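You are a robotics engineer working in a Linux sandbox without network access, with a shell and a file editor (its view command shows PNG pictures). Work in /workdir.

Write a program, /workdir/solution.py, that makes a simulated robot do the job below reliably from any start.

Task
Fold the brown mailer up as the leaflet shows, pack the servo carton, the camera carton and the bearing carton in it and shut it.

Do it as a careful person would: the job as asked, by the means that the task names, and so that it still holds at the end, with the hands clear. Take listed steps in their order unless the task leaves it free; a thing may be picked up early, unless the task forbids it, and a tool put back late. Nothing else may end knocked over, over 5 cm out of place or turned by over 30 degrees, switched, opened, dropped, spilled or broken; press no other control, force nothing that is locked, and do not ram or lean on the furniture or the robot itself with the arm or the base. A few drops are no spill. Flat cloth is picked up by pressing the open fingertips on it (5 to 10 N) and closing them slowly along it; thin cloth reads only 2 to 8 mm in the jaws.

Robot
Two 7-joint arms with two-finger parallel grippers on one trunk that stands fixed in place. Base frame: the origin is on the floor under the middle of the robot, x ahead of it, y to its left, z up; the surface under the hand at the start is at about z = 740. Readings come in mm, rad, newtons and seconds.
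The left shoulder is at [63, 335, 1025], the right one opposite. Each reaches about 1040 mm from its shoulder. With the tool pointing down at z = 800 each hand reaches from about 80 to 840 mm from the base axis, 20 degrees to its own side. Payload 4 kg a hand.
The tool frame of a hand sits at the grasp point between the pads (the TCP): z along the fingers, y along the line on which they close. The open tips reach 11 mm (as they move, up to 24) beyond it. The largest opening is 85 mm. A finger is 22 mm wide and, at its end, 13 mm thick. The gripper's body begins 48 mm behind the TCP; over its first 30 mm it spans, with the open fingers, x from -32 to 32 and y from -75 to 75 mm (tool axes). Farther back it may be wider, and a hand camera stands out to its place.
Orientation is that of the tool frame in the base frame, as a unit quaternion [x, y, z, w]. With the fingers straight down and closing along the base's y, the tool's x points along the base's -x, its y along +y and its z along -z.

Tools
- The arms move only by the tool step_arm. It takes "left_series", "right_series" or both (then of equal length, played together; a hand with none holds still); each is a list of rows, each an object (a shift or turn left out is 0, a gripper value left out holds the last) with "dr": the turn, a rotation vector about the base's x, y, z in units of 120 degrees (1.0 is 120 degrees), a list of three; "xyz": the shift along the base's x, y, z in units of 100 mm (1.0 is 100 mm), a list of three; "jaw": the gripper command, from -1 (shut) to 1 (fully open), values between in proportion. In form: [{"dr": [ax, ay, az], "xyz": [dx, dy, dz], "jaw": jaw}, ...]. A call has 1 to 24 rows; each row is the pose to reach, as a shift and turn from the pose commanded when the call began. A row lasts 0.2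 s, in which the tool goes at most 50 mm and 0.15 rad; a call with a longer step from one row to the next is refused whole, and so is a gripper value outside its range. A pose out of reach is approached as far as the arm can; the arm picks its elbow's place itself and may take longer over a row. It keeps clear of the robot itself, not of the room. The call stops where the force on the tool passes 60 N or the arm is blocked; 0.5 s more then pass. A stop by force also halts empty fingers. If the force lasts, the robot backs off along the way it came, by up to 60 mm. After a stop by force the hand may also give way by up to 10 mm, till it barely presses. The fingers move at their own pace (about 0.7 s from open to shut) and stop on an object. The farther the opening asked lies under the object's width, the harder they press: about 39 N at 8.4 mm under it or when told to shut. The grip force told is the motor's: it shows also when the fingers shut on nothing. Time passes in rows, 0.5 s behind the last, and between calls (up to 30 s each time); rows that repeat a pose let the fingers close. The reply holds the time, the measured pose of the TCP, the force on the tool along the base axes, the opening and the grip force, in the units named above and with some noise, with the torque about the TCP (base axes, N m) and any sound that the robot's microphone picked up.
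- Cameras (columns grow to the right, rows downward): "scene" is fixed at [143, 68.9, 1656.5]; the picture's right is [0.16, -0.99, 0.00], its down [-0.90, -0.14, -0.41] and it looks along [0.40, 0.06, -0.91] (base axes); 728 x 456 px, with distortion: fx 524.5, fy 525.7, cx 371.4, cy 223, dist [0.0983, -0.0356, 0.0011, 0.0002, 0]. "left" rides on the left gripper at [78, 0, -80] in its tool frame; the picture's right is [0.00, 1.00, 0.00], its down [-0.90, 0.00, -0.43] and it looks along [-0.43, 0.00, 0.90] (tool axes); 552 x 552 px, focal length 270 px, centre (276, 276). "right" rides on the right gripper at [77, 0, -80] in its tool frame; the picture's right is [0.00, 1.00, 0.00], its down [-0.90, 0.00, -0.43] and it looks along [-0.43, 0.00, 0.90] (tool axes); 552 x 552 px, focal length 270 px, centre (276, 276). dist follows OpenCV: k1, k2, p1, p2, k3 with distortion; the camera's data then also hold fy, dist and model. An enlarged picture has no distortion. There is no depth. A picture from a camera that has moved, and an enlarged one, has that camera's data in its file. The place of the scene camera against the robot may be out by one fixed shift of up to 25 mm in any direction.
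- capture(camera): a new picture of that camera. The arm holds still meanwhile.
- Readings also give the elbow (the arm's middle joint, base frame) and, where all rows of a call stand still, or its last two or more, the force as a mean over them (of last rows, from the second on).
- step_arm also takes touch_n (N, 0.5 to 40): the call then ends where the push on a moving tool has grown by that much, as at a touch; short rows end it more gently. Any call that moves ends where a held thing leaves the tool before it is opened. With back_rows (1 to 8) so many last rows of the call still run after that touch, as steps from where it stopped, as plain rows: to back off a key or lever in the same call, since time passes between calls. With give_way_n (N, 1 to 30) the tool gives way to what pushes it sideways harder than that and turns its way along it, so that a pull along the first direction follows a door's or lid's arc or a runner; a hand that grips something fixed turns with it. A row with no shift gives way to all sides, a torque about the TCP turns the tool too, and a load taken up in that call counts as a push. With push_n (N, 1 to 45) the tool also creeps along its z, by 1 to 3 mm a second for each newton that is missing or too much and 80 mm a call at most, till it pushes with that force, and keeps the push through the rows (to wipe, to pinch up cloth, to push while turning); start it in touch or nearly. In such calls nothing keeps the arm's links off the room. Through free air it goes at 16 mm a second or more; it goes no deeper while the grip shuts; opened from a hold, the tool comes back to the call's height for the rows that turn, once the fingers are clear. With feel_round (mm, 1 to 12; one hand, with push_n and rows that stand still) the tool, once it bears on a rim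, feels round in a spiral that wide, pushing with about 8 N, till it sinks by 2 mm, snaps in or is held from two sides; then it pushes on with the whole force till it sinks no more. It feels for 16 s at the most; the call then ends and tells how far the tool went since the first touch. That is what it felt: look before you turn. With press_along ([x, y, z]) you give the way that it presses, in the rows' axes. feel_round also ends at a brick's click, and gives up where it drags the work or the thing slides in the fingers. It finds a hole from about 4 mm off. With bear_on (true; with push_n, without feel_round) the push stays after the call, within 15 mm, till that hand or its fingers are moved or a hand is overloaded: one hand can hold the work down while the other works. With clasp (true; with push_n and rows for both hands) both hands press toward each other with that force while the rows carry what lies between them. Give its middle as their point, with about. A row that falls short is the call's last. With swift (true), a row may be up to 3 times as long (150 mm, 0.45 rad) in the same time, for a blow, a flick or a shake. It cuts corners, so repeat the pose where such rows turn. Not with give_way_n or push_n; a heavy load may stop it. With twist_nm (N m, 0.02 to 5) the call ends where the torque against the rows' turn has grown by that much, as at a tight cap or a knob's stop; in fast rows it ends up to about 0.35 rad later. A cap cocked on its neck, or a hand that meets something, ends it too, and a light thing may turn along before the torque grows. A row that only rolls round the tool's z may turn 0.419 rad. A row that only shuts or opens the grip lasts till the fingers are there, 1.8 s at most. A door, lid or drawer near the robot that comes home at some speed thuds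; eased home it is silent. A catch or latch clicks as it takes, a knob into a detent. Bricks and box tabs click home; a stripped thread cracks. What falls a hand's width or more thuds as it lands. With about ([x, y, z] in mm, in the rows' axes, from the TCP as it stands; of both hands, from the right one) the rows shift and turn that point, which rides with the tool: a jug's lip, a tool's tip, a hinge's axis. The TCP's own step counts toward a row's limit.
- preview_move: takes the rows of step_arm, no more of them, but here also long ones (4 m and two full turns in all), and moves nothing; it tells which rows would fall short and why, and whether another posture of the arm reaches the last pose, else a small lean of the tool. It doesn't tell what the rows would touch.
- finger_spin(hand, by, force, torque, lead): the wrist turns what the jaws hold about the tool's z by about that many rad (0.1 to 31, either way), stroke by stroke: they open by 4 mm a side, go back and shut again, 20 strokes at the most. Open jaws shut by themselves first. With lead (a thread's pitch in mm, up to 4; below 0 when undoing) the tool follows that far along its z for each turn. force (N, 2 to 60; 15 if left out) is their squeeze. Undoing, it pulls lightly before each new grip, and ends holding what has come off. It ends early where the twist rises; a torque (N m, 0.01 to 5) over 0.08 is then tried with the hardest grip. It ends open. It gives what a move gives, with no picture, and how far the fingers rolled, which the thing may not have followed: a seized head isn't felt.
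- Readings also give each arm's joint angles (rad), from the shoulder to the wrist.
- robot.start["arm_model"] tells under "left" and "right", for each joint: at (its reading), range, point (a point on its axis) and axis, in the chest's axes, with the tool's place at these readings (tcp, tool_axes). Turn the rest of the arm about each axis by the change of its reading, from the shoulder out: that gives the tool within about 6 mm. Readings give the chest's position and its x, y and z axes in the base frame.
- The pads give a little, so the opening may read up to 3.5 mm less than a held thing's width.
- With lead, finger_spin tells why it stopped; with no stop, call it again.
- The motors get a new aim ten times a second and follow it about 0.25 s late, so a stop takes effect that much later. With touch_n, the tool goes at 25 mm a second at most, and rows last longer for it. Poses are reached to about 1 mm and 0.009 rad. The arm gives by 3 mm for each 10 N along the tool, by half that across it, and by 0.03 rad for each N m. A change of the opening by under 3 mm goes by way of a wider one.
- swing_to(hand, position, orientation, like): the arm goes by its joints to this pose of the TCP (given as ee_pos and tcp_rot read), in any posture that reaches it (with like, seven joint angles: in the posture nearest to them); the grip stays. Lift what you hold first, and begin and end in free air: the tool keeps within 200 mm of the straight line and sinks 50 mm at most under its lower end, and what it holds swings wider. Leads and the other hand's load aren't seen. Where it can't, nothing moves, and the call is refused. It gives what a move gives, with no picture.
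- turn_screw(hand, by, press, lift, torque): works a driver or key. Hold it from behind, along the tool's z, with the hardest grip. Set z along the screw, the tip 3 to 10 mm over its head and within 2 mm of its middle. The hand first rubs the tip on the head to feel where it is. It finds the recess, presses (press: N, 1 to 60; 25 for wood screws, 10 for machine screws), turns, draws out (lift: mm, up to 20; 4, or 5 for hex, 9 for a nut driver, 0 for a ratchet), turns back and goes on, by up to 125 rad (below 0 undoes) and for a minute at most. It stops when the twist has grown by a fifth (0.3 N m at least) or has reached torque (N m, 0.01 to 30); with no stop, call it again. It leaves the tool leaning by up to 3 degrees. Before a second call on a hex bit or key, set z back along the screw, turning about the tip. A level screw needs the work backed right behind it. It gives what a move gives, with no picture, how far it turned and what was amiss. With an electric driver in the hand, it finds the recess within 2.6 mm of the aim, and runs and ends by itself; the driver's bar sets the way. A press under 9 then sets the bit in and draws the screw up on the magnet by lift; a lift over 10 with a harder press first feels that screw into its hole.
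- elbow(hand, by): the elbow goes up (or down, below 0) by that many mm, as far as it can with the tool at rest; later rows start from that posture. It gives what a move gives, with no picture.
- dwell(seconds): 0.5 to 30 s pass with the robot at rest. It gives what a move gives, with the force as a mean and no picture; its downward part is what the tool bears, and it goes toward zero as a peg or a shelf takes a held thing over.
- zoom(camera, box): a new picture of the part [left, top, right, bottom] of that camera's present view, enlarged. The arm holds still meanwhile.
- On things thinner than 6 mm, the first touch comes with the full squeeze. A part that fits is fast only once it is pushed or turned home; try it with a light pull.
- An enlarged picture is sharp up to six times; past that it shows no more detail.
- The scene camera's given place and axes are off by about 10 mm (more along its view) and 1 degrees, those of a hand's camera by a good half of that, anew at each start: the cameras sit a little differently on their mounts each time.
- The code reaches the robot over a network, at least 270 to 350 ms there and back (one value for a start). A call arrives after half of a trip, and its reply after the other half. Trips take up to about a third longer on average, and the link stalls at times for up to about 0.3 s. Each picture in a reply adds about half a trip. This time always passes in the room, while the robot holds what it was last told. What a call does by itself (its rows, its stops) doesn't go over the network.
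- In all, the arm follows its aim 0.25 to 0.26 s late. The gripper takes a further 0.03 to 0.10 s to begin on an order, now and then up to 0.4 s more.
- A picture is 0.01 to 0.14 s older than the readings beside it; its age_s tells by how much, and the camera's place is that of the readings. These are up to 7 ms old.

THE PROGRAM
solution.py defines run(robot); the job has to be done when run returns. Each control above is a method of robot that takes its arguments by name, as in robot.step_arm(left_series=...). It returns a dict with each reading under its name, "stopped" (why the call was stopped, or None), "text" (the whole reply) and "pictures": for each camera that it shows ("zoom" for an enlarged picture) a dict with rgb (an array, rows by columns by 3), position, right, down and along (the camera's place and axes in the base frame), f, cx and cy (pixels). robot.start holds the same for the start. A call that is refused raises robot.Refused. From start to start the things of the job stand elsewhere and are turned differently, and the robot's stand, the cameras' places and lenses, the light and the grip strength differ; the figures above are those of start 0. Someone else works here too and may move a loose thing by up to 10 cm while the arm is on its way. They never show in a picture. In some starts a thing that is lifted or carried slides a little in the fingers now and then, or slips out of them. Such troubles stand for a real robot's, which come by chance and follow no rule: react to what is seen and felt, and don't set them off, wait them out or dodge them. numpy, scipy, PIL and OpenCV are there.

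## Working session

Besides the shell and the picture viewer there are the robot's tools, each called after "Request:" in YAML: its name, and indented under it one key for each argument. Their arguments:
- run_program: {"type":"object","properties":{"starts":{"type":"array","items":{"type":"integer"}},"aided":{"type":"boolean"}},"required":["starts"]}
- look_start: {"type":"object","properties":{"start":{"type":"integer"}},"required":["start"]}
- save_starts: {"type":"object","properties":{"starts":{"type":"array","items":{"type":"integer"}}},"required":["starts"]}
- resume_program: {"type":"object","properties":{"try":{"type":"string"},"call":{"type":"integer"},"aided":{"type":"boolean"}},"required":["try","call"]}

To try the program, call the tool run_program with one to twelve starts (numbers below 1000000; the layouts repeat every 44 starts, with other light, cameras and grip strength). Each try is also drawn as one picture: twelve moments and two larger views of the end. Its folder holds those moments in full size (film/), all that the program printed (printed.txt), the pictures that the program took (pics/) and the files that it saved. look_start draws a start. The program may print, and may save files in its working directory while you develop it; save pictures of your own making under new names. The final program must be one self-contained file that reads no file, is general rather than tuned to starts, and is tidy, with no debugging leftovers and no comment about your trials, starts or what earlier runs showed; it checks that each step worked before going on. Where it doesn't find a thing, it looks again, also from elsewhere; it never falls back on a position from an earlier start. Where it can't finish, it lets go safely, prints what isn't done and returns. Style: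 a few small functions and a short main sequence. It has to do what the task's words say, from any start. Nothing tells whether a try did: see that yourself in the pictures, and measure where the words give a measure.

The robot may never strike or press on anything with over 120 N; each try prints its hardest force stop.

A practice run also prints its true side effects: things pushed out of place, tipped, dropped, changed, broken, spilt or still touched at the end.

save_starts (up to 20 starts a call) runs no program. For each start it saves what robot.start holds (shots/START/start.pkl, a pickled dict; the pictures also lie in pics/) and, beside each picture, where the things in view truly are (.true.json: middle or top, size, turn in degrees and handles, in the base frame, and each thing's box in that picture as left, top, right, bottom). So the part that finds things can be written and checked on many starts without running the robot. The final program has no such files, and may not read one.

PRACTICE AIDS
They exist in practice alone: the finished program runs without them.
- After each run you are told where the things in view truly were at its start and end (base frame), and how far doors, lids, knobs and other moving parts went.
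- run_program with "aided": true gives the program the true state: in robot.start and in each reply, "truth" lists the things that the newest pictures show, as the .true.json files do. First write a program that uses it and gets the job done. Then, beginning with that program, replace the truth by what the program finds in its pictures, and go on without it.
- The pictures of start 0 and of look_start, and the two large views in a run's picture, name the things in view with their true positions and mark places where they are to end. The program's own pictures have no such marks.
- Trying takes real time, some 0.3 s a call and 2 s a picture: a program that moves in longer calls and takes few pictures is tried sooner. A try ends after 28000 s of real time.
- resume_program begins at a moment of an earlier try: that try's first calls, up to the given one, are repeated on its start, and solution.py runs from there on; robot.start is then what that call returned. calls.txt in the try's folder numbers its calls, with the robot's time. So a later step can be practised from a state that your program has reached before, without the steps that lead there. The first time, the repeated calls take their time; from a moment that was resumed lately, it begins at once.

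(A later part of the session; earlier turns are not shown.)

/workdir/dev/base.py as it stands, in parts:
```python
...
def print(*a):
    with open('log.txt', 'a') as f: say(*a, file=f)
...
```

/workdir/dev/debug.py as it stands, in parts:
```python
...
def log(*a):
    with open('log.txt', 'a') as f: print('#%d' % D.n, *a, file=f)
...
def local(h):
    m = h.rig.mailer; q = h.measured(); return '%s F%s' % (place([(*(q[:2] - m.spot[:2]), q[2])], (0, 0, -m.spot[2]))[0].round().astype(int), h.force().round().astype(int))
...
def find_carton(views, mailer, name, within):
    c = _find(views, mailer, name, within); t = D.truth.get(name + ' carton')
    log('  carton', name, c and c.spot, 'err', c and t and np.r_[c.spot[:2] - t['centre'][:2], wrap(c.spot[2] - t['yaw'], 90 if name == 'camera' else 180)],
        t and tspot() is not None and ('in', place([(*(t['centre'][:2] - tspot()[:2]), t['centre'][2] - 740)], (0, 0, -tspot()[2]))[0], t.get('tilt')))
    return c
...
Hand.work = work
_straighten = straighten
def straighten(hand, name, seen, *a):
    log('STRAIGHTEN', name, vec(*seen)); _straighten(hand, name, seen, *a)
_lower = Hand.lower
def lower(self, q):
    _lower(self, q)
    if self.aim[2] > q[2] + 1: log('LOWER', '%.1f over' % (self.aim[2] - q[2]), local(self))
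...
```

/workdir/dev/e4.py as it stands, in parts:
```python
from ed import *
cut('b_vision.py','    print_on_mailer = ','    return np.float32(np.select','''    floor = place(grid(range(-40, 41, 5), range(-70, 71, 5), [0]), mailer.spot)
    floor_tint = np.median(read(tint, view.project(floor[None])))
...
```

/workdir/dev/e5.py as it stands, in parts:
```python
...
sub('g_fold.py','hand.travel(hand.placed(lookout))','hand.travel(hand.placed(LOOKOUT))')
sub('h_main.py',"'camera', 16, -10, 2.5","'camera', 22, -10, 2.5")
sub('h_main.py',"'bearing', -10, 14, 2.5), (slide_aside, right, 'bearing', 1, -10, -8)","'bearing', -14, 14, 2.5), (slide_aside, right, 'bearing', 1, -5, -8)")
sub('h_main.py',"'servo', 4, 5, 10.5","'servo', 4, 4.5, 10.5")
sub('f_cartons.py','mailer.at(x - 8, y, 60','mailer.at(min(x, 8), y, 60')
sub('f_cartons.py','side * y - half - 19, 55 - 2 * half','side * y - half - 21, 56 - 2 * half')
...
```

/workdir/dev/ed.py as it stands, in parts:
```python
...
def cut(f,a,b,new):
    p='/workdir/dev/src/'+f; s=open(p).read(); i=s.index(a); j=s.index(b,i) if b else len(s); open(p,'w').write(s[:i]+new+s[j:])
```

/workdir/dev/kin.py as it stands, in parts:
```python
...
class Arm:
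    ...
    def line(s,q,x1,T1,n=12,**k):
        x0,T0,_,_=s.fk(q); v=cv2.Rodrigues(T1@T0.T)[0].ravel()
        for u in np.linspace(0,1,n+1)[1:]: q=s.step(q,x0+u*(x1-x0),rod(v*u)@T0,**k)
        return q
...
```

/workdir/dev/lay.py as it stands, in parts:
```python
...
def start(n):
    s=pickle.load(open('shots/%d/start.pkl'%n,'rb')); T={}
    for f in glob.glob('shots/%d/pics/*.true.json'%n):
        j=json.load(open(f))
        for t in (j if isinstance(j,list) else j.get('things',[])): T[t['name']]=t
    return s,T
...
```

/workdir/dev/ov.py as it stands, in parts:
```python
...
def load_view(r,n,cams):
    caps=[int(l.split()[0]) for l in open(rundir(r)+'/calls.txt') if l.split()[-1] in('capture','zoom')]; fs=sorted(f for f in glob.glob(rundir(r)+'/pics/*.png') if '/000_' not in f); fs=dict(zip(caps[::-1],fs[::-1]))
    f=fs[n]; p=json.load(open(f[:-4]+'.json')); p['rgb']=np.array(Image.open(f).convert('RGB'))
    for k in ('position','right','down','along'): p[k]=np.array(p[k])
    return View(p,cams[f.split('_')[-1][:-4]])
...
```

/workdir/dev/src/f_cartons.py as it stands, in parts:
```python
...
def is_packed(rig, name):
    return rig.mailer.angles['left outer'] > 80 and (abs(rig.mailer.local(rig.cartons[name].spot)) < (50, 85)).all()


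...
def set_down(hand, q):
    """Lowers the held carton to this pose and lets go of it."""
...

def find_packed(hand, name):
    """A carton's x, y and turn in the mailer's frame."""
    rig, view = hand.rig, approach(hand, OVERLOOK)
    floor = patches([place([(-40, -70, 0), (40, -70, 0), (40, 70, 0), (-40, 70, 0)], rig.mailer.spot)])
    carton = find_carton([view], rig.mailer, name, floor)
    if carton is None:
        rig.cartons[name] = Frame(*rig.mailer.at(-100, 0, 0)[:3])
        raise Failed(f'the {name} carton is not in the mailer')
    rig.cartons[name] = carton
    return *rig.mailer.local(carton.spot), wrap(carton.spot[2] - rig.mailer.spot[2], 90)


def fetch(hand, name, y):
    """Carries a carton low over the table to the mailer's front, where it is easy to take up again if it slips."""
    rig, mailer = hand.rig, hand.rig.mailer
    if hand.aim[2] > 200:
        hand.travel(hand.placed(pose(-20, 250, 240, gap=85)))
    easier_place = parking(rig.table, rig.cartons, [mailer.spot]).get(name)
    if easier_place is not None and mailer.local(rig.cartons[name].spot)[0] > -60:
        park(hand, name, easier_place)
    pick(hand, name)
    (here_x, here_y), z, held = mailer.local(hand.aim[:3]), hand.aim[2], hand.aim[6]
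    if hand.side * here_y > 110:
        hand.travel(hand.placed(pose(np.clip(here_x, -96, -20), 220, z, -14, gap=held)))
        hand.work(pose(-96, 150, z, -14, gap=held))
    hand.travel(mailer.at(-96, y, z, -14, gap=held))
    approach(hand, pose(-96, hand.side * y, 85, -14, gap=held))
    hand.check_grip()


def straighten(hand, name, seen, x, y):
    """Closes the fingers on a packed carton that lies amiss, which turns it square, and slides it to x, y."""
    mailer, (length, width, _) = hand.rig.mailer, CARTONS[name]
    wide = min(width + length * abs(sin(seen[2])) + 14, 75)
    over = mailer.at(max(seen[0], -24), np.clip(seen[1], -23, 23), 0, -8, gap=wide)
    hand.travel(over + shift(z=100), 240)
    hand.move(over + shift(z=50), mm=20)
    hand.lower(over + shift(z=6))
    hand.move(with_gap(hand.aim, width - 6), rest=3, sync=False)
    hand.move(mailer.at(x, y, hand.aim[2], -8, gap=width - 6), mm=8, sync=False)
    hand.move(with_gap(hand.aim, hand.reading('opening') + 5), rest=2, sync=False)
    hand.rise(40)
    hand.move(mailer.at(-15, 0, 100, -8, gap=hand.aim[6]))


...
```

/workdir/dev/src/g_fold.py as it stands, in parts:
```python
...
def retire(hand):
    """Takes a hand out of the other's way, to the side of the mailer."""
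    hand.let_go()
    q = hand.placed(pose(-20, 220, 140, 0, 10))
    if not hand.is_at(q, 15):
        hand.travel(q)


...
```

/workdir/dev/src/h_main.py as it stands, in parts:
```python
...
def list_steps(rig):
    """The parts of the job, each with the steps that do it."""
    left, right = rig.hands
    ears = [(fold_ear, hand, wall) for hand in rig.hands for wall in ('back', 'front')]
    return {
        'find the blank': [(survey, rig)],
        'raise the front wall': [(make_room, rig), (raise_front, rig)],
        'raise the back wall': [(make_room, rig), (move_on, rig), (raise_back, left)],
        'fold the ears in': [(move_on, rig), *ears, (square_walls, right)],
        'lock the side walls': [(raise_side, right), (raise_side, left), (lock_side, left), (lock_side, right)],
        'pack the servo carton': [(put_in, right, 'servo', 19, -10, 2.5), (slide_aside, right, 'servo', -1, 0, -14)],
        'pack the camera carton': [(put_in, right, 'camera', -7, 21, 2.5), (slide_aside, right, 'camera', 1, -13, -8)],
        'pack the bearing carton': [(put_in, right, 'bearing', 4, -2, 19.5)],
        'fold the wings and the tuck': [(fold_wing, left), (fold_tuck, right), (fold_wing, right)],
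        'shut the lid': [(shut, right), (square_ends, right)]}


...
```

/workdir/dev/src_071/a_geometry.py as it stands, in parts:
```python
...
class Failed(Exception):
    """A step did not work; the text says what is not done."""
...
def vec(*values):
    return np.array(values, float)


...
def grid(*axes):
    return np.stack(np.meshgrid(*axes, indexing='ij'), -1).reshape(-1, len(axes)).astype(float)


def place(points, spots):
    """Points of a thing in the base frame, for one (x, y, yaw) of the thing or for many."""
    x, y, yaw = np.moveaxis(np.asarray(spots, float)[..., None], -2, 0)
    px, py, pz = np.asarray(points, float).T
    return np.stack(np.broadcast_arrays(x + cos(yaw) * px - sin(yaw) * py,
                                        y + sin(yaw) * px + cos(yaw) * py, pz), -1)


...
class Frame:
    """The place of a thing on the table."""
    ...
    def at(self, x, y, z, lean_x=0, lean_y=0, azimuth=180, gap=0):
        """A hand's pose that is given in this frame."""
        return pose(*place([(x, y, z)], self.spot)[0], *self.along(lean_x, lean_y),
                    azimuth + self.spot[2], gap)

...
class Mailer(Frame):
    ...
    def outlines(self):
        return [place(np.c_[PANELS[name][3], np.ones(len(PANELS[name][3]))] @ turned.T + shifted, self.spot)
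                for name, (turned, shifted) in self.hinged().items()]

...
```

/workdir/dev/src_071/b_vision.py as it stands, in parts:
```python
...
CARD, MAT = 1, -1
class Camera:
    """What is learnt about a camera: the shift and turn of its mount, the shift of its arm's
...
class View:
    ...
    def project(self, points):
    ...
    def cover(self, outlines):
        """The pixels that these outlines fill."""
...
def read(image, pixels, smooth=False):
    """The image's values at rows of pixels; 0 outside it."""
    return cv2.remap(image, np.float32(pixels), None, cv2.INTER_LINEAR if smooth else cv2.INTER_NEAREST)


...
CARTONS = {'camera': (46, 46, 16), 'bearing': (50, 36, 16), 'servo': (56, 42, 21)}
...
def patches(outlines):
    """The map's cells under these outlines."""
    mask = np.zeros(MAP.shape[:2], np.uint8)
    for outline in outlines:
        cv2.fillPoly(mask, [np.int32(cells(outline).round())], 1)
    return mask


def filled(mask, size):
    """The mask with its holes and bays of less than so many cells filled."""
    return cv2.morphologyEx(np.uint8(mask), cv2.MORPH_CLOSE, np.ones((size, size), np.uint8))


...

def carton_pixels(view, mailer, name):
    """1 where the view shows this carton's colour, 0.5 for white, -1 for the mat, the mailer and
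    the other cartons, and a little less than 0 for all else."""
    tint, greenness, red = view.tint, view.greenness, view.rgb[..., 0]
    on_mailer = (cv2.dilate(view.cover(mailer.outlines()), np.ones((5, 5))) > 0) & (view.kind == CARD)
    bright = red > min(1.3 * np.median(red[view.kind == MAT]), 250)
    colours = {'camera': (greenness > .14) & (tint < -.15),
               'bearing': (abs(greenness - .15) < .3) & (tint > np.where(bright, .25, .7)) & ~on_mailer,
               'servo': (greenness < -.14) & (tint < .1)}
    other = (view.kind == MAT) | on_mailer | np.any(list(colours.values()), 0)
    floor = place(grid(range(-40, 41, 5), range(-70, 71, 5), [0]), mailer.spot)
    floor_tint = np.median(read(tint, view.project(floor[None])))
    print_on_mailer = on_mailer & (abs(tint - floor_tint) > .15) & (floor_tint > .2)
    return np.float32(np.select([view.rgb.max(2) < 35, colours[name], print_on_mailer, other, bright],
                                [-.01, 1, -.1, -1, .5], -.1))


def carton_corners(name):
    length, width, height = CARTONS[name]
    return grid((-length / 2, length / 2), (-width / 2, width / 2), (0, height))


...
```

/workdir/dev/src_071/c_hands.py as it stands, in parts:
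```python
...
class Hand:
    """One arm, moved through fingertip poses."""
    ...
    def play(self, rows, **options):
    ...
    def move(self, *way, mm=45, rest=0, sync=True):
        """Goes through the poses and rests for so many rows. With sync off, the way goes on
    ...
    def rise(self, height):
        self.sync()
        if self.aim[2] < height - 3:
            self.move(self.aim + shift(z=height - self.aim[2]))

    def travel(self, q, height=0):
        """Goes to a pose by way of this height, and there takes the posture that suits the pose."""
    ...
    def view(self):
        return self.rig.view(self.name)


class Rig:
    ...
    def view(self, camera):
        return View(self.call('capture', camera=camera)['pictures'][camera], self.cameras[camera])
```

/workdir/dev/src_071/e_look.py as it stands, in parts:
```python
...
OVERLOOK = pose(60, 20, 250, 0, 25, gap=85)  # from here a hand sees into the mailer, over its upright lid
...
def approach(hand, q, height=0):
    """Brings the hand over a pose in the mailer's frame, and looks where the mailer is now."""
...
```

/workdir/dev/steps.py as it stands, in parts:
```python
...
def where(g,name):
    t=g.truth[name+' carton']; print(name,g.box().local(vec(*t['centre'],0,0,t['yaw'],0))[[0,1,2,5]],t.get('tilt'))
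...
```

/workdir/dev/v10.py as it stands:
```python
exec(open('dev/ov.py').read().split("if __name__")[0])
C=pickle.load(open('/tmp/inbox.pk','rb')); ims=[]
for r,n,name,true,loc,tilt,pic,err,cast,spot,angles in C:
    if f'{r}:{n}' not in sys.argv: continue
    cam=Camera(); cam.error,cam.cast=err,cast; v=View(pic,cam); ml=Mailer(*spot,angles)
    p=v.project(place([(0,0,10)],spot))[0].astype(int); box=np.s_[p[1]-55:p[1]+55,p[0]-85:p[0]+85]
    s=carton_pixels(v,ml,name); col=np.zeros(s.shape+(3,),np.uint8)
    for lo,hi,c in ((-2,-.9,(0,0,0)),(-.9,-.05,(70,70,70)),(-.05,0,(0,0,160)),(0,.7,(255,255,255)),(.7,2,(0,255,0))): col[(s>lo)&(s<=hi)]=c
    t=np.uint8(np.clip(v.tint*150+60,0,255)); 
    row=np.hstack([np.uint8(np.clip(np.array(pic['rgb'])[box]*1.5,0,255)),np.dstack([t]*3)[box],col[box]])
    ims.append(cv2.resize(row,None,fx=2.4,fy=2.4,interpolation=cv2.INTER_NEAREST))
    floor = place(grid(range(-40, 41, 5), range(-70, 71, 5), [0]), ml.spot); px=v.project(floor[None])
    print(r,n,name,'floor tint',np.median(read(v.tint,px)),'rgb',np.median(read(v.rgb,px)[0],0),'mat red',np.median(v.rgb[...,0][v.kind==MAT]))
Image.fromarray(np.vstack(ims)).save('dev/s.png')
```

View /workdir/dev/s.png

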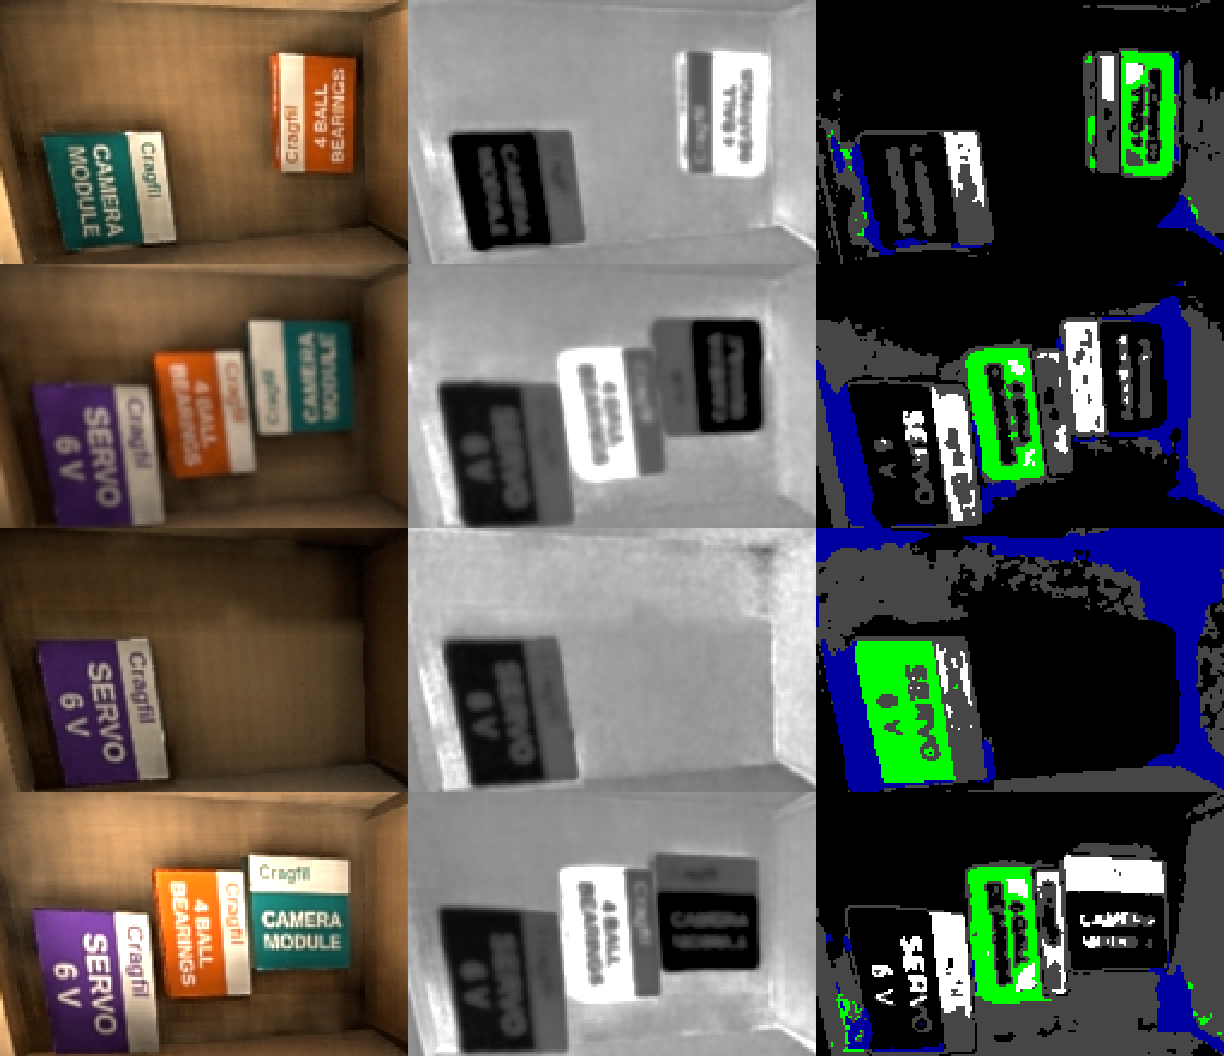

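```bash
cd /workdir/dev; cat > /tmp/e.py <<'EOF'
from ed import *
cut('b_vision.py', 'def carton_pixels(', 'def carton_corners', '''def carton_pixels(view, mailer, name):
    """1 where the view shows this carton's colour, 0.5 for white, -1 for the mat, the mailer and
    the other cartons, and a little less than 0 for all else."""
    tint, greenness, red = view.tint, view.greenness, view.rgb[..., 0]
    over_mailer = cv2.dilate(view.cover(mailer.outlines()), np.ones((5, 5))) > 0
    card = over_mailer & (view.kind == CARD)
    bright = red > min(1.3 * np.median(red[view.kind == MAT]), 250)
    colours = {'camera': (greenness > .14) & (tint < -.15),
               'bearing': (abs(greenness - .15) < .3) & (tint > np.where(bright, .25, .7)) & ~card,
               'servo': (greenness < -.14) & (tint < .1)}
    other = (view.kind == MAT) | np.any(list(colours.values()), 0)
    floor = view.project(place(grid(range(-40, 41, 5), range(-70, 71, 5), [0]), mailer.spot)[None])
    floor_tint, floor_red = np.median(read(tint, floor)), np.median(read(red, floor))
    printed = over_mailer & (abs(tint - floor_tint) > .15) & (floor_tint > .2)
    label = printed & (abs(tint - floor_tint) > .25) & (red > 1.2 * floor_red)
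    return np.float32(np.select([view.rgb.max(2) < 35, filled(colours[name], 5) > 0, other, label, printed & card, card,
                                 bright], [-.01, 1, -1, .5, -.1, -1, .5], -.1))


''')
EOF
PYTHONPATH=. python3 /tmp/e.py; cd ..; python3 dev/v9.py; python3 dev/v10.py 072_11:384 072_14:496 071_31:425 072_1:472
```

```text
069_11 387 camera [2.6 0.6 7. ] at [-22.2 -38.   10. ] 180
069_13 593 bearing [ 1.1  4.9 -8.8] at [-15.2  49.7  10. ] 0
069_2 404 camera [12.7  1.9 -3.2] at [-16.2 -23.1  10. ] 0
069_3 383 camera [16.   3.2 33. ] at [-19.3 -37.8  10. ] 180
069_5 411 camera [ 9.4 11.  41. ] at [-14.5 -52.6  10. ] 0
069_5 456 bearing [-2.7 -5.2 16.8] at [-11.6  54.1  10. ] 0
069_7 420 camera [  9.1   1.6 -13.8] at [-15.3   0.2  10. ] 0
069_9 426 camera [ 7.   3.6 -4. ] at [-15.1   1.4  10. ] 0
069_9 477 bearing [14.1 -0.8 38.2] at [-19.  -12.3  20. ] 36
070_19 561 servo [ -9.6   5.1 -83. ] at [-34.9   4.3  30. ] 90
070_19 575 servo [ 6.9  6.2 24.8] at [-6.4  3.4 30. ] 90
070_27 486 bearing [-5.4 24.  86.5] at [-17.1  48.2  10. ] 0
072_1 472 bearing [ 0.9 -7.8 15.5] at [ 6.6 -2.4 10. ] 0
072_1 486 bearing [  0.4 -12.8  -1. ] at [ 6.6 -2.4 10. ] 0
072_1 499 bearing [ 2.3 -8.6 24.5] at [ 6.6 -2.4 10. ] 0
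072_10 497 bearing [-0.5  4.6  0.5] at [ 3.7 -2.5 26. ] 0
072_11 465 bearing [  2.2  -7.5 -18. ] at [ 5. -6. 25.] 25
072_11 480 bearing [  5.4 -12.2  13.2] at [  3.8 -12.9  19. ] 34
072_11 493 bearing [  1.5 -10.  -10.2] at [  5.8 -17.4  10. ] 0
072_14 496 bearing [  2.1  -5.7 -18.2] at [ 2.8 -2.3 10. ] 0
072_14 509 bearing [  2.1  -5.2 -19. ] at [ 2.8 -2.3 10. ] 0
072_29 463 bearing [ 2.5 -3.  -7. ] at [ 5.5 -3.1 18. ] 27
072_3 469 bearing [ -5.5   9.1 -89.5] at [ 2.7 -1.7 10. ] 0
072_33 463 bearing [  0.4  -4.6 -16.2] at [ 0.6 -3.1 10. ] 0
072_33 490 bearing [  0.2  -5.6 -19.2] at [ 0.6 -3.1 10. ] 0
072_4 418 servo [ -7.8  -6.2 -89.8] at [ 19.5 -46.6  13. ] 0
072_4 520 bearing [0.3 4.5 2. ] at [ 4.6 -2.8 26. ] 0
072_4 547 bearing [-0.7  4.7 11.8] at [ 3.1 -5.6 20. ] 40
072_8 509 bearing [  1.7  -6.3 -15.5] at [ 1.8 -1.3 10. ] 0
camera 97 mean [0.7 0.6 0.3] sd [2.2 1.5 4.4]
bearing 67 mean [ 0.   0.2 -1. ] sd [ 1.4  4.6 16.6]
servo 52 mean [-0.   0.1 -1.6] sd [ 1.5  1.3 12.4]
071_31 425 bearing floor tint 0.6615121 rgb [93.9 68.  45.3] mat red 97.24181
072_1 472 bearing floor tint 0.5870804 rgb [66.8 53.  44.8] mat red 67.370255
072_11 384 servo floor tint 0.6507961 rgb [55.7 41.9 30. ] mat red 84.20378
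072_14 496 bearing floor tint 0.5067565 rgb [102.1  81.8  61.7] mat red 92.00922
```

```bash
cd /workdir; python3 dev/v10.py 072_4:418 072_3:469 070_27:486 069_7:420
```

```text
069_7 420 camera floor tint 0.5541428 rgb [92.  77.  60.6] mat red 115.36838
070_27 486 bearing floor tint 0.72983074 rgb [58.  42.1 26.9] mat red 67.02024
072_3 469 bearing floor tint 0.49866834 rgb [97.8 82.5 64.5] mat red 100.20578
072_4 418 servo floor tint 0.6535513 rgb [66.3 46.1 33.3] mat red 63.759018
```

View /workdir/dev/s.png

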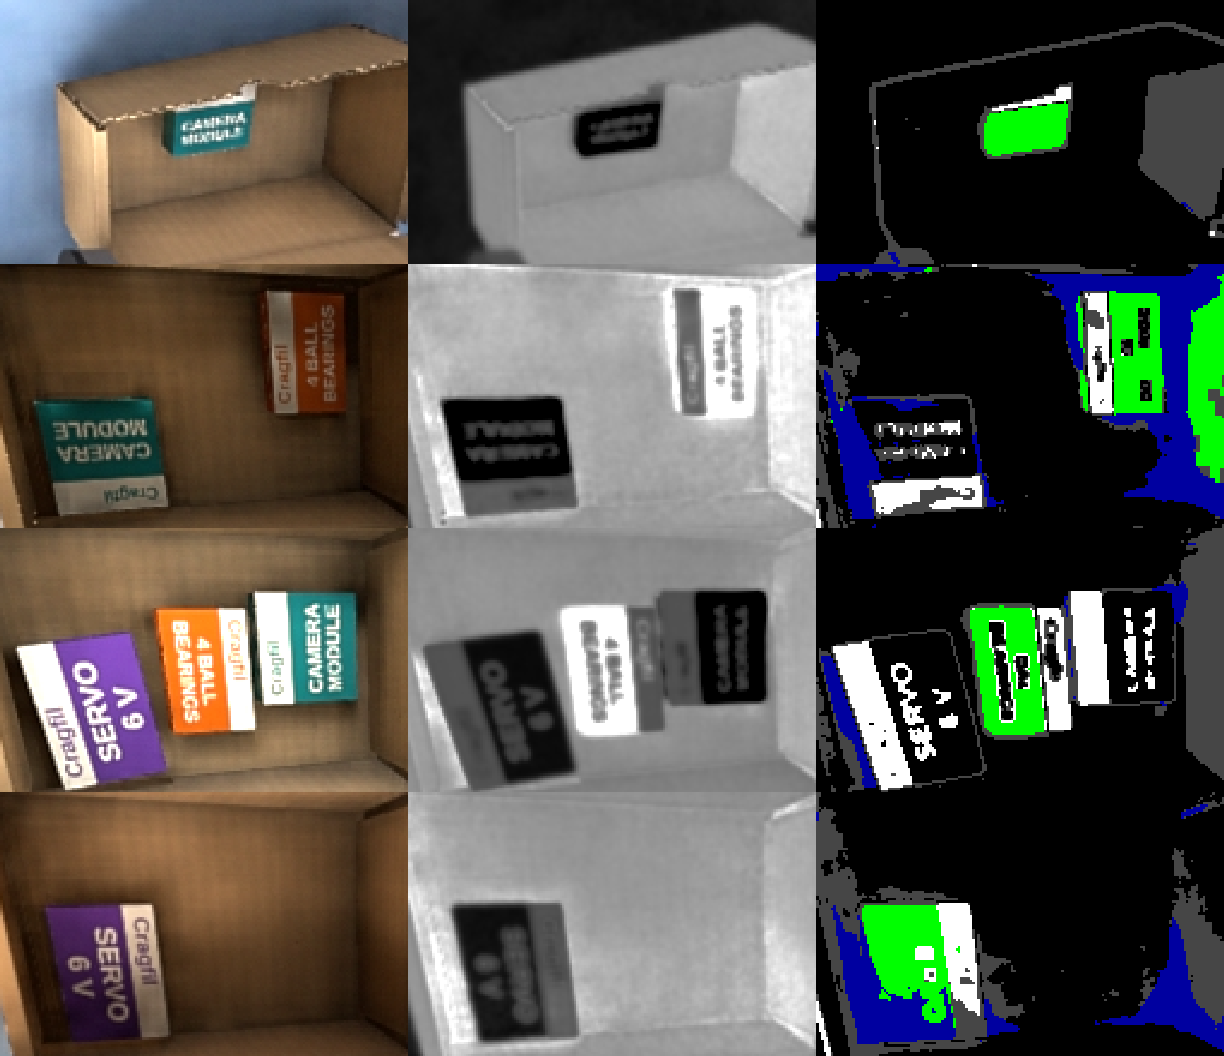

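```bash
cd /workdir/dev; cat > /tmp/e.py <<'EOF'
from ed import *
cut('b_vision.py', 'def carton_pixels(', 'def carton_corners', '''def carton_pixels(view, mailer, name):
    """1 where the view shows this carton's colour, 0.5 for white, -1 for the mat, the mailer and
    the other cartons, and a little less than 0 for all else."""
    tint, greenness, red = view.tint, view.greenness, view.rgb[..., 0]
    over_mailer = cv2.dilate(view.cover(mailer.outlines()), np.ones((5, 5))) > 0
    floor = view.project(place(grid(range(-40, 41, 5), range(-70, 71, 5), [0]), mailer.spot)[None])
    floor_tint, floor_red = np.median(read(tint, floor)), np.median(read(red, floor))
    card = over_mailer & (view.kind == CARD)
    dark = view.rgb.max(2) < np.where(over_mailer & (tint < 0), 22, 35)
    bright = red > min(1.3 * np.median(red[view.kind == MAT]), 250)
    orange = tint > np.select([bright, over_mailer], [.25, max(floor_tint, 0) + .7], .7)
    colours = {'camera': (greenness > .14) & (tint < -.15), 'servo': (greenness < -.14) & (tint < .1),
               'bearing': (abs(greenness - .15) < .3) & orange & ~card}
    other = (view.kind == MAT) | np.any(list(colours.values()), 0)
    contrast = abs(tint - floor_tint) * over_mailer * (floor_tint > .2)
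    label = (contrast > .25) & (red > 1.2 * floor_red)
    return np.float32(np.select([dark, filled(colours[name], 5) > 0, other, label, card & (contrast < .15), bright & ~card],
                                [-.01, 1, -1, .5, -1, .5], -.1))


''')
EOF
PYTHONPATH=. python3 /tmp/e.py; cd ..; python3 dev/v9.py
```

```text
069_11 387 camera [3.1 0.5 9.2] at [-22.2 -38.   10. ] 180
069_13 593 bearing [1.9 6.2 1. ] at [-15.2  49.7  10. ] 0
069_2 404 camera [12.7  1.9 -3.2] at [-16.2 -23.1  10. ] 0
069_3 383 camera [16.   3.2 33. ] at [-19.3 -37.8  10. ] 180
069_5 411 camera [13.  11.5 43.2] at [-14.5 -52.6  10. ] 0
069_5 456 bearing [-2.7 -5.2 16.8] at [-11.6  54.1  10. ] 0
069_7 420 camera [  9.1   1.6 -13.8] at [-15.3   0.2  10. ] 0
069_9 426 camera [ 7.   3.6 -4. ] at [-15.1   1.4  10. ] 0
069_9 477 bearing [14.1 -0.8 39. ] at [-19.  -12.3  20. ] 36
070_19 561 servo [ -9.9   6.2 -82.2] at [-34.9   4.3  30. ] 90
070_19 575 servo [ 3.3  8.5 31.5] at [-6.4  3.4 30. ] 90
072_1 472 bearing [ 1.5 -7.5 19.2] at [ 6.6 -2.4 10. ] 0
072_1 486 bearing [ 0.5 -7.7 18.5] at [ 6.6 -2.4 10. ] 0
072_1 499 bearing [ 2.3 -8.6 24.5] at [ 6.6 -2.4 10. ] 0
072_10 497 bearing [-0.5  4.6  1.2] at [ 3.7 -2.5 26. ] 0
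072_11 465 bearing [ 4.2 -7.4 18.8] at [ 5. -6. 25.] 25
072_11 480 bearing [  5.4 -12.2  13.2] at [  3.8 -12.9  19. ] 34
072_11 493 bearing [  1.5 -10.  -10.2] at [  5.8 -17.4  10. ] 0
072_14 496 bearing [  2.1  -5.7 -18.2] at [ 2.8 -2.3 10. ] 0
072_14 509 bearing [  2.1  -5.2 -19. ] at [ 2.8 -2.3 10. ] 0
072_29 463 bearing [ 2.5 -3.  -7. ] at [ 5.5 -3.1 18. ] 27
072_3 469 bearing [ -5.5   9.1 -89.5] at [ 2.7 -1.7 10. ] 0
072_33 463 bearing [  0.4  -4.6 -16.2] at [ 0.6 -3.1 10. ] 0
072_33 490 bearing [  0.2  -5.6 -19.2] at [ 0.6 -3.1 10. ] 0
072_4 520 bearing [-0.3  4.1  0.5] at [ 4.6 -2.8 26. ] 0
camera 97 mean [0.8 0.5 0.3] sd [2.4 1.6 4.7]
bearing 67 mean [ 0.1  0.1 -1.5] sd [ 1.3  3.2 12.8]
servo 52 mean [0.1 0.2 0.1] sd [1.1 1.  0.6]
```

```bash
cd /workdir/dev; cat > /tmp/e.py <<'EOF'
from ed import *
cut('f_cartons.py', 'def find_packed(', 'def fetch(', '')
cut('f_cartons.py', 'def straighten(', None, '''def find_packed(hand, name):
    """A carton's middle in the mailer's frame, and how far the carton reaches from there along x and y."""
    rig, view = hand.rig, approach(hand, OVERLOOK)
    floor = patches([place([(-40, -70, 0), (40, -70, 0), (40, 70, 0), (-40, 70, 0)], rig.mailer.spot)])
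    carton = find_carton([view], rig.mailer, name, floor)
    if carton is None:
        rig.cartons[name] = Frame(*rig.mailer.at(-100, 0, 0)[:3])
        raise Failed(f'the {name} carton is not in the mailer')
    rig.cartons[name] = carton
    corners = place(carton_corners(name), (0, 0, carton.spot[2] - rig.mailer.spot[2]))
    return rig.mailer.local(carton.spot), corners.max(0)[:2]


def drag(hand, name, start, end):
    """Presses lightly on a packed carton's top and drags it from one x, y to another."""
    def between_walls(point):
        return np.clip(point, (-15, -38), (25, 38))

    def finger(point, z):
        return hand.rig.mailer.at(*point, z, -8)

    first = between_walls(start + (8, -10 * np.sign(end[1] - start[1])))
    last = between_walls(first + end - start)
    hand.travel(finger((-15, 0), 100), 240)
    hand.move(finger(first, 58), rest=1)
    hand.lower(finger(first, CARTONS[name][2] + 4))
    rows = hand.rows([finger(last, hand.aim[2])], 7)
    hand.play([hand.aim] * 6 + rows + rows[-1:] * 2, push_n=5, press_along=[0, 0, -1])
    hand.rise(58)
    hand.move(finger((-15, 0), 100))


def arrange(hand, name, side=0):
    """Brings a packed carton to where the tuck and the wings can pass it, and as far as may be to this side."""
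    for _ in range(4):
        (x, y), (half_x, half_y) = find_packed(hand, name)
        wanted = vec(6, np.clip(y + 200 * side, half_y - 69, 69 - half_y))
        if x - half_x > -40 and abs(y) + half_y < 73 and abs(wanted[1] - y) < 9:
            return
        drag(hand, name, vec(x, y), wanted)
    print(f'the {name} carton may lie in the way')


def put_in(hand, name, side):
    """Sets a carton down near the mailer's middle, where the fingers have room, and drags it to its side.
    For the one that stays in the middle, the fingers stop over its neighbours."""
    mailer, y, z = hand.rig.mailer, 15 * side - 1, 2.5 if side else 19.5
    retire(hand.other)
    if not is_packed(hand.rig, name):
        fetch(hand, name, y)
        hand.move(*[mailer.at(8, y, height, -14, gap=hand.aim[6]) for height in (85, 60)], mm=25)
        set_down(hand, mailer.at(8, y, hand.taken_at[2] + z, -14))
        hand.move(mailer.at(-15, 0, 100, -14, gap=hand.aim[6]))
    arrange(hand, name, side)


def check_packing(hand):
    """Sees to it that no carton that shows has been shoved into the lid's way by a later one."""
    for name in CARTONS:
        with contextlib.suppress(Failed):
            arrange(hand, name)


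''')
cut('h_main.py', "        'pack the servo carton'", "        'shut the lid'", '''        'pack the servo carton': [(put_in, right, 'servo', -1)],
        'pack the camera carton': [(put_in, right, 'camera', 1)],
        'pack the bearing carton': [(put_in, right, 'bearing', 0), (check_packing, right)],
        'fold the wings and the tuck': [(fold_wing, left), (fold_tuck, right), (fold_wing, right)],
''')
EOF
PYTHONPATH=. python3 /tmp/e.py
python3 - <<'EOF'
s=open('debug.py').read()
a=s.index('_straighten = straighten'); b=s.index('_lower = Hand.lower')
s=s[:a]+'''_drag = drag
def drag(hand, name, start, end):
    log('DRAG', name, start, end); _drag(hand, name, start, end)
'''+s[b:]
open('debug.py','w').write(s)
EOF
cd ..; grep -n "STEP 16" runs/072_start3/log.txt; dev/mk 16:20 from=072_start3 fail=5
```

```text
108:#352 STEP 16 put_in right servo 19 -10 2.5 t=780 23:16:51
resume 072_start33 call 364
1651 lines 23:37
```

Request:
resume_program:
  try: "072_start33"
  call: 364
  aided: true

```text
start 33: the program ran to its end; ended at 1371 s after 300 calls; force stops 0; side effects: none; picture: runs/073_start33/film.png
truly, at the start (base frame, mm): brown mailer middle [380.0, 164.0, 741.0], turned -53.0 degrees; servo carton middle [588.0, 31.0, 750.0], turned 139.0 degrees; brown mailer inside top [383.0, 167.0, 742.0], turned -53.0 degrees; camera carton middle [274.0, -95.0, 748.0], turned -125.0 degrees; bearing carton middle [418.0, -82.0, 748.0], turned -117.0 degrees; brown mailer lid middle [508.0, 262.0, 741.0], turned to -0.0 degrees (shut 90.0, open 0.0); blue plug middle [478.0, -285.0, 745.0], turned -90.0 degrees; brown mailer tuck flap middle [570.0, 308.0, 741.0], turned to -0.0 degrees (shut 90.0, open 0.0); brown mailer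 left lid wing middle [449.0, 341.0, 741.0], turned to 0.0 degrees (shut 90.0, open 0.0); brown mailer back wall middle [445.0, 214.0, 741.0], turned to -0.0 degrees (shut 90.0, open 0.0); brown mailer right lid wing middle [569.0, 183.0, 741.0], turned to 0.0 degrees (shut 90.0, open 0.0); brown mailer left back ear middle [379.0, 297.0, 741.0], turned to 0.0 degrees (shut 90.0, open 0.0); blue plug middle [478.0, -345.0, 745.0], turned -90.0 degrees; brown mailer right back ear middle [508.0, 128.0, 741.0], turned to 0.0 degrees (shut 90.0, open 0.0); leaflet middle [762.0, 244.0, 873.0], turned -93.0 degrees; brown mailer right inner wall middle [490.0, 19.0, 741.0], turned to -0.0 degrees (shut 90.0, open 0.0)
truly, at the end (base frame, mm): brown mailer middle [412.0, 198.0, 741.0], turned -35.0 degrees; servo carton middle [466.0, 166.0, 753.0], turned 54.0 degrees; brown mailer inside top [414.0, 201.0, 742.0], turned -35.0 degrees; camera carton middle [274.0, -95.0, 748.0], turned -125.0 degrees; bearing carton middle [410.0, -110.0, 748.0], turned -72.0 degrees; brown mailer left lid wing middle [367.0, 307.0, 851.0], turned to 0.3 degrees (shut 90.0, open 0.0); brown mailer tuck flap middle [453.0, 257.0, 927.0], turned to 2.0 degrees (shut 90.0, open 0.0); pin cap middle [360.0, 518.0, 752.0], turned 90.0 degrees; pin cap middle [295.0, 518.0, 752.0], turned 90.0 degrees; brown mailer lid middle [449.0, 250.0, 851.0], turned to -0.3 degrees (shut 90.0, open 0.0); gear arm middle [360.0, 595.0, 757.0], turned -90.0 degrees; gear cover middle [488.0, 528.0, 756.0], turned -90.0 degrees; parts board middle [410.0, 570.0, 747.0], turned -90.0 degrees; claw link middle [295.0, 595.0, 757.0], turned -90.0 degrees; brown mailer left wall top middle [343.0, 246.0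, 802.0], turned to 76.7 degrees (shut 90.0, open 0.0); brown mailer left back ear middle [361.0, 273.0, 772.0], turned to 89.4 degrees (shut 90.0, open 0.0)
truly, parts that move: brown mailer lid turns from 90 (shut) to 0 (open) degrees: -0 at the start, -0.3 to 12.4 on the way, -0.3 at the end; brown mailer tuck flap turns from 90 (shut) to 0 (open) degrees: -0 at the start, -35.3 to 89.8 on the way, 2 at the end; brown mailer left lid wing turns from 90 (shut) to 0 (open) degrees: 0 at the start, 0 to 0.5 on the way, 0.3 at the end; brown mailer back wall turns from 90 (shut) to 0 (open) degrees: -0 at the start, -0.1 to 92.4 on the way, 83.5 at the end; brown mailer right lid wing turns from 90 (shut) to 0 (open) degrees: 0 at the start, 0 to 3.3 on the way, 1 at the end; brown mailer left back ear turns from 90 (shut) to 0 (open) degrees: 0 at the start, -1 to 146.6 on the way, 89.4 at the end; brown mailer right back ear turns from 90 (shut) to 0 (open) degrees: 0 at the start, -8 to 148.3 on the way, 80.1 at the end; brown mailer right inner wall turns from 90 (shut) to 0 (open) degrees: -0 at the start, -0 to 128 on the way, 72 at the end
put_in: the mailer has been moved
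put_in: the mailer has been moved
put_in: the mailer does not stay where it is put
put_in: the mailer does not stay where it is put
put_in: the mailer does not stay where it is put
Not done: 16 put_in, 17 put_in, 18 put_in, 19 check_packing
```

```bash
cd /workdir; dev/L 073_start33 16 | head -30 | cut -c1-170; dev/J 073_start33 385 430
```

```text
#364 STEP 16 put_in right servo -1
#370 carton servo [674.5 -43.5 100.5] err [-0.5 -0.5 0.5] [148.1, -261.2, 10. ]), 0)
#372 carton servo [674.5 -43.5 100.5] err [-0.5 -0.5 0.5] [148.1, -261.2, 10. ]), 0)
#386 STOP stopped in row 4 (right hand): the force on the tool changed by as much as was asked; the commanded [-20 214 142] F[0 0 0] [7 -16 31] F[0 0 
#387 LOWER 19.7 over [8 -17 33] F[0 0 0]
#393 carton servo [501. 180. 9.] err [-1. 0. -1.] [7.8, -16.2, 13. ]), 0)
#393 DRAG servo [8.2 -16. ] [6. -47.7]
#403 FAILED the mailer has been moved [-17 244 142] F[0 0 0] [63 9 250] F[0 0 -1] 
#429 FAILED the mailer has been moved [-21 157 140] F[-1 0 0] [65 -83 251] F[-1 -1 0] 
#505 FAILED the mailer does not stay where it is put [206 190 281] F[-1 0 0] [-34 -101 111] F[0 0 0] 
#581 FAILED the mailer does not stay where it is put [211 181 280] F[0 0 0] [-34 -104 108] F[0 0 -1] 
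#657 FAILED the mailer does not stay where it is put [198 191 280] F[-1 0 2] [-37 -103 111] F[0 0 0] 
#664 END
#385 | [-20 214 142] F[1 1 0] | [8 -17 36] F[1 0 1] 
#386 | [-20 214 142] F[0 0 0] | [7 -16 31] F[0 0 1] 
#387 | [-20 214 142] F[0 -1 0] | [8 -17 33] F[0 0 0] 
#388 | [-20 214 142] F[0 0 0] | [7 -16 32] F[0 0 0] 
#389 | [-20 214 142] F[0 0 0] | [7 -17 39] F[0 0 0] 
#390 | [-20 214 142] F[0 0 0] | [-16 3 100] F[0 0 0] 
#391 | [-20 214 142] F[0 0 -1] | [-13 0 253] F[0 0 0] 
#392 | [-20 214 142] F[0 0 -1] | [58 -19 247] F[-1 1 1] 
#394 | [-20 214 142] F[0 0 0] | [-16 -1 239] F[0 -1 1] 
#395 | [-20 214 142] F[0 0 0] | [-12 1 102] F[0 0 0] 
#396 | [-20 214 142] F[0 0 0] | [15 -7 56] F[1 1 -1] 
#397 | [-20 214 142] F[0 1 1] | [14 -8 25] F[0 0 0] 
#398 | [-20 214 142] F[0 0 0] | [13 -36 25] F[0 2 5] 
#399 | [-20 214 142] F[0 0 0] | [10 -39 55] F[0 0 -1] 
#400 | [-20 214 142] F[0 1 -1] | [-13 1 98] F[0 1 0] 
#401 | [-20 214 142] F[0 0 -1] | [-14 2 250] F[0 0 0] 
#402 | [-20 214 142] F[0 0 0] | [61 -20 250] F[0 0 -1] 
#404 | [-17 244 142] F[0 0 0] | [63 9 250] F[0 0 0] 
#405 | [-16 252 191] F[0 -1 -1] | [63 9 250] F[0 0 0] 
#406 | [-18 253 247] F[0 0 0] | [63 9 250] F[0 0 1] 
#407 | [-77 322 279] F[0 0 0] | [63 9 250] F[0 0 1] 
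#408 | [-76 322 280] F[0 0 0] | [63 9 250] F[0 0 0] 
#409 | [-76 322 280] F[0 0 0] | [62 8 250] F[0 0 0] 
#410 | [-76 321 278] F[-1 0 0] | [-158 -245 283] F[-1 0 0] 
#411 | [-76 320 279] F[0 0 0] | [-158 -245 283] F[0 0 1] 
#412 | [-76 320 279] F[0 0 0] | [-160 -245 280] F[0 -1 0] 
#413 | [-76 319 279] F[0 0 0] | [-30 -83 97] F[0 0 -1] 
#414 | swing | [-76 319 279] F[0 0 0] | [-28 -85 99] F[0 0 1] 
#416 | [-77 320 280] F[0 0 0] | [-28 -86 45] F[-1 0 1] 
#417 | [-77 320 280] F[0 0 0] | [-26 -86 45] F[0 0 1] 
#418 | [-77 320 280] F[0 0 0] | [-28 -85 52] F[0 0 1] 
#419 | [-77 320 280] F[1 0 -1] | [-28 -53 49] F[-3 0 9] 
#420 | [-77 320 280] F[0 0 0] | [-26 -55 45] F[0 0 0] 
#421 | [-77 320 279] F[0 0 0] | [-26 -54 110] F[1 -1 0] 
#423 | [-24 212 141] F[0 0 0] | [-27 -88 110] F[0 0 0] 
#424 | [-19 221 140] F[0 0 0] | [-27 -88 110] F[0 0 0] 
#425 | [-19 221 140] F[0 0 0] | [-31 -89 251] F[1 1 0] 
#426 | [-19 221 140] F[-1 0 0] | [64 -20 251] F[-1 -1 0] 
#430 | [-21 157 140] F[0 0 0] | [65 -83 252] F[0 0 0] 
```

```bash
cd /workdir; cat > dev/v11.py <<'EOF'
exec(open('dev/ov.py').read().split("if __name__")[0])
cams={k:Camera() for k in ('left','right','scene')}; ims=[]
for r,n in (('072_11',399),('072_11',384),('070_21',628)):
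    im=np.array(load_view(r,n,cams).picture['rgb'])
    Y,Z=np.meshgrid(np.arange(-80,80,1/3),np.arange(35,-65,-1/3)); P=np.dstack([0*Y+12,Y,Z])-(77,0,-80)
    L=P@np.array([(0,1,0),(-.9,0,-.43),(-.43,0,.9)]).T; u=276+270*L[...,:2]/L[...,2:]
    o=cv2.remap(im,np.float32(u),None,cv2.INTER_LINEAR); o=np.uint8((o/255)**.55*255)
    for y in range(-80,81,10): cv2.line(o,((y+80)*3,0),((y+80)*3,300),(255,255,0) if y%50==0 else (0,160,0),1)
    for z in range(30,-61,-10): cv2.line(o,(0,(35-z)*3),(480,(35-z)*3),(255,0,0) if z==0 else (0,160,0),1)
    ims.append(o)
Image.fromarray(np.hstack(ims)).save('dev/s.png')
EOF
python3 dev/v11.py
```

```text
(no output)
```

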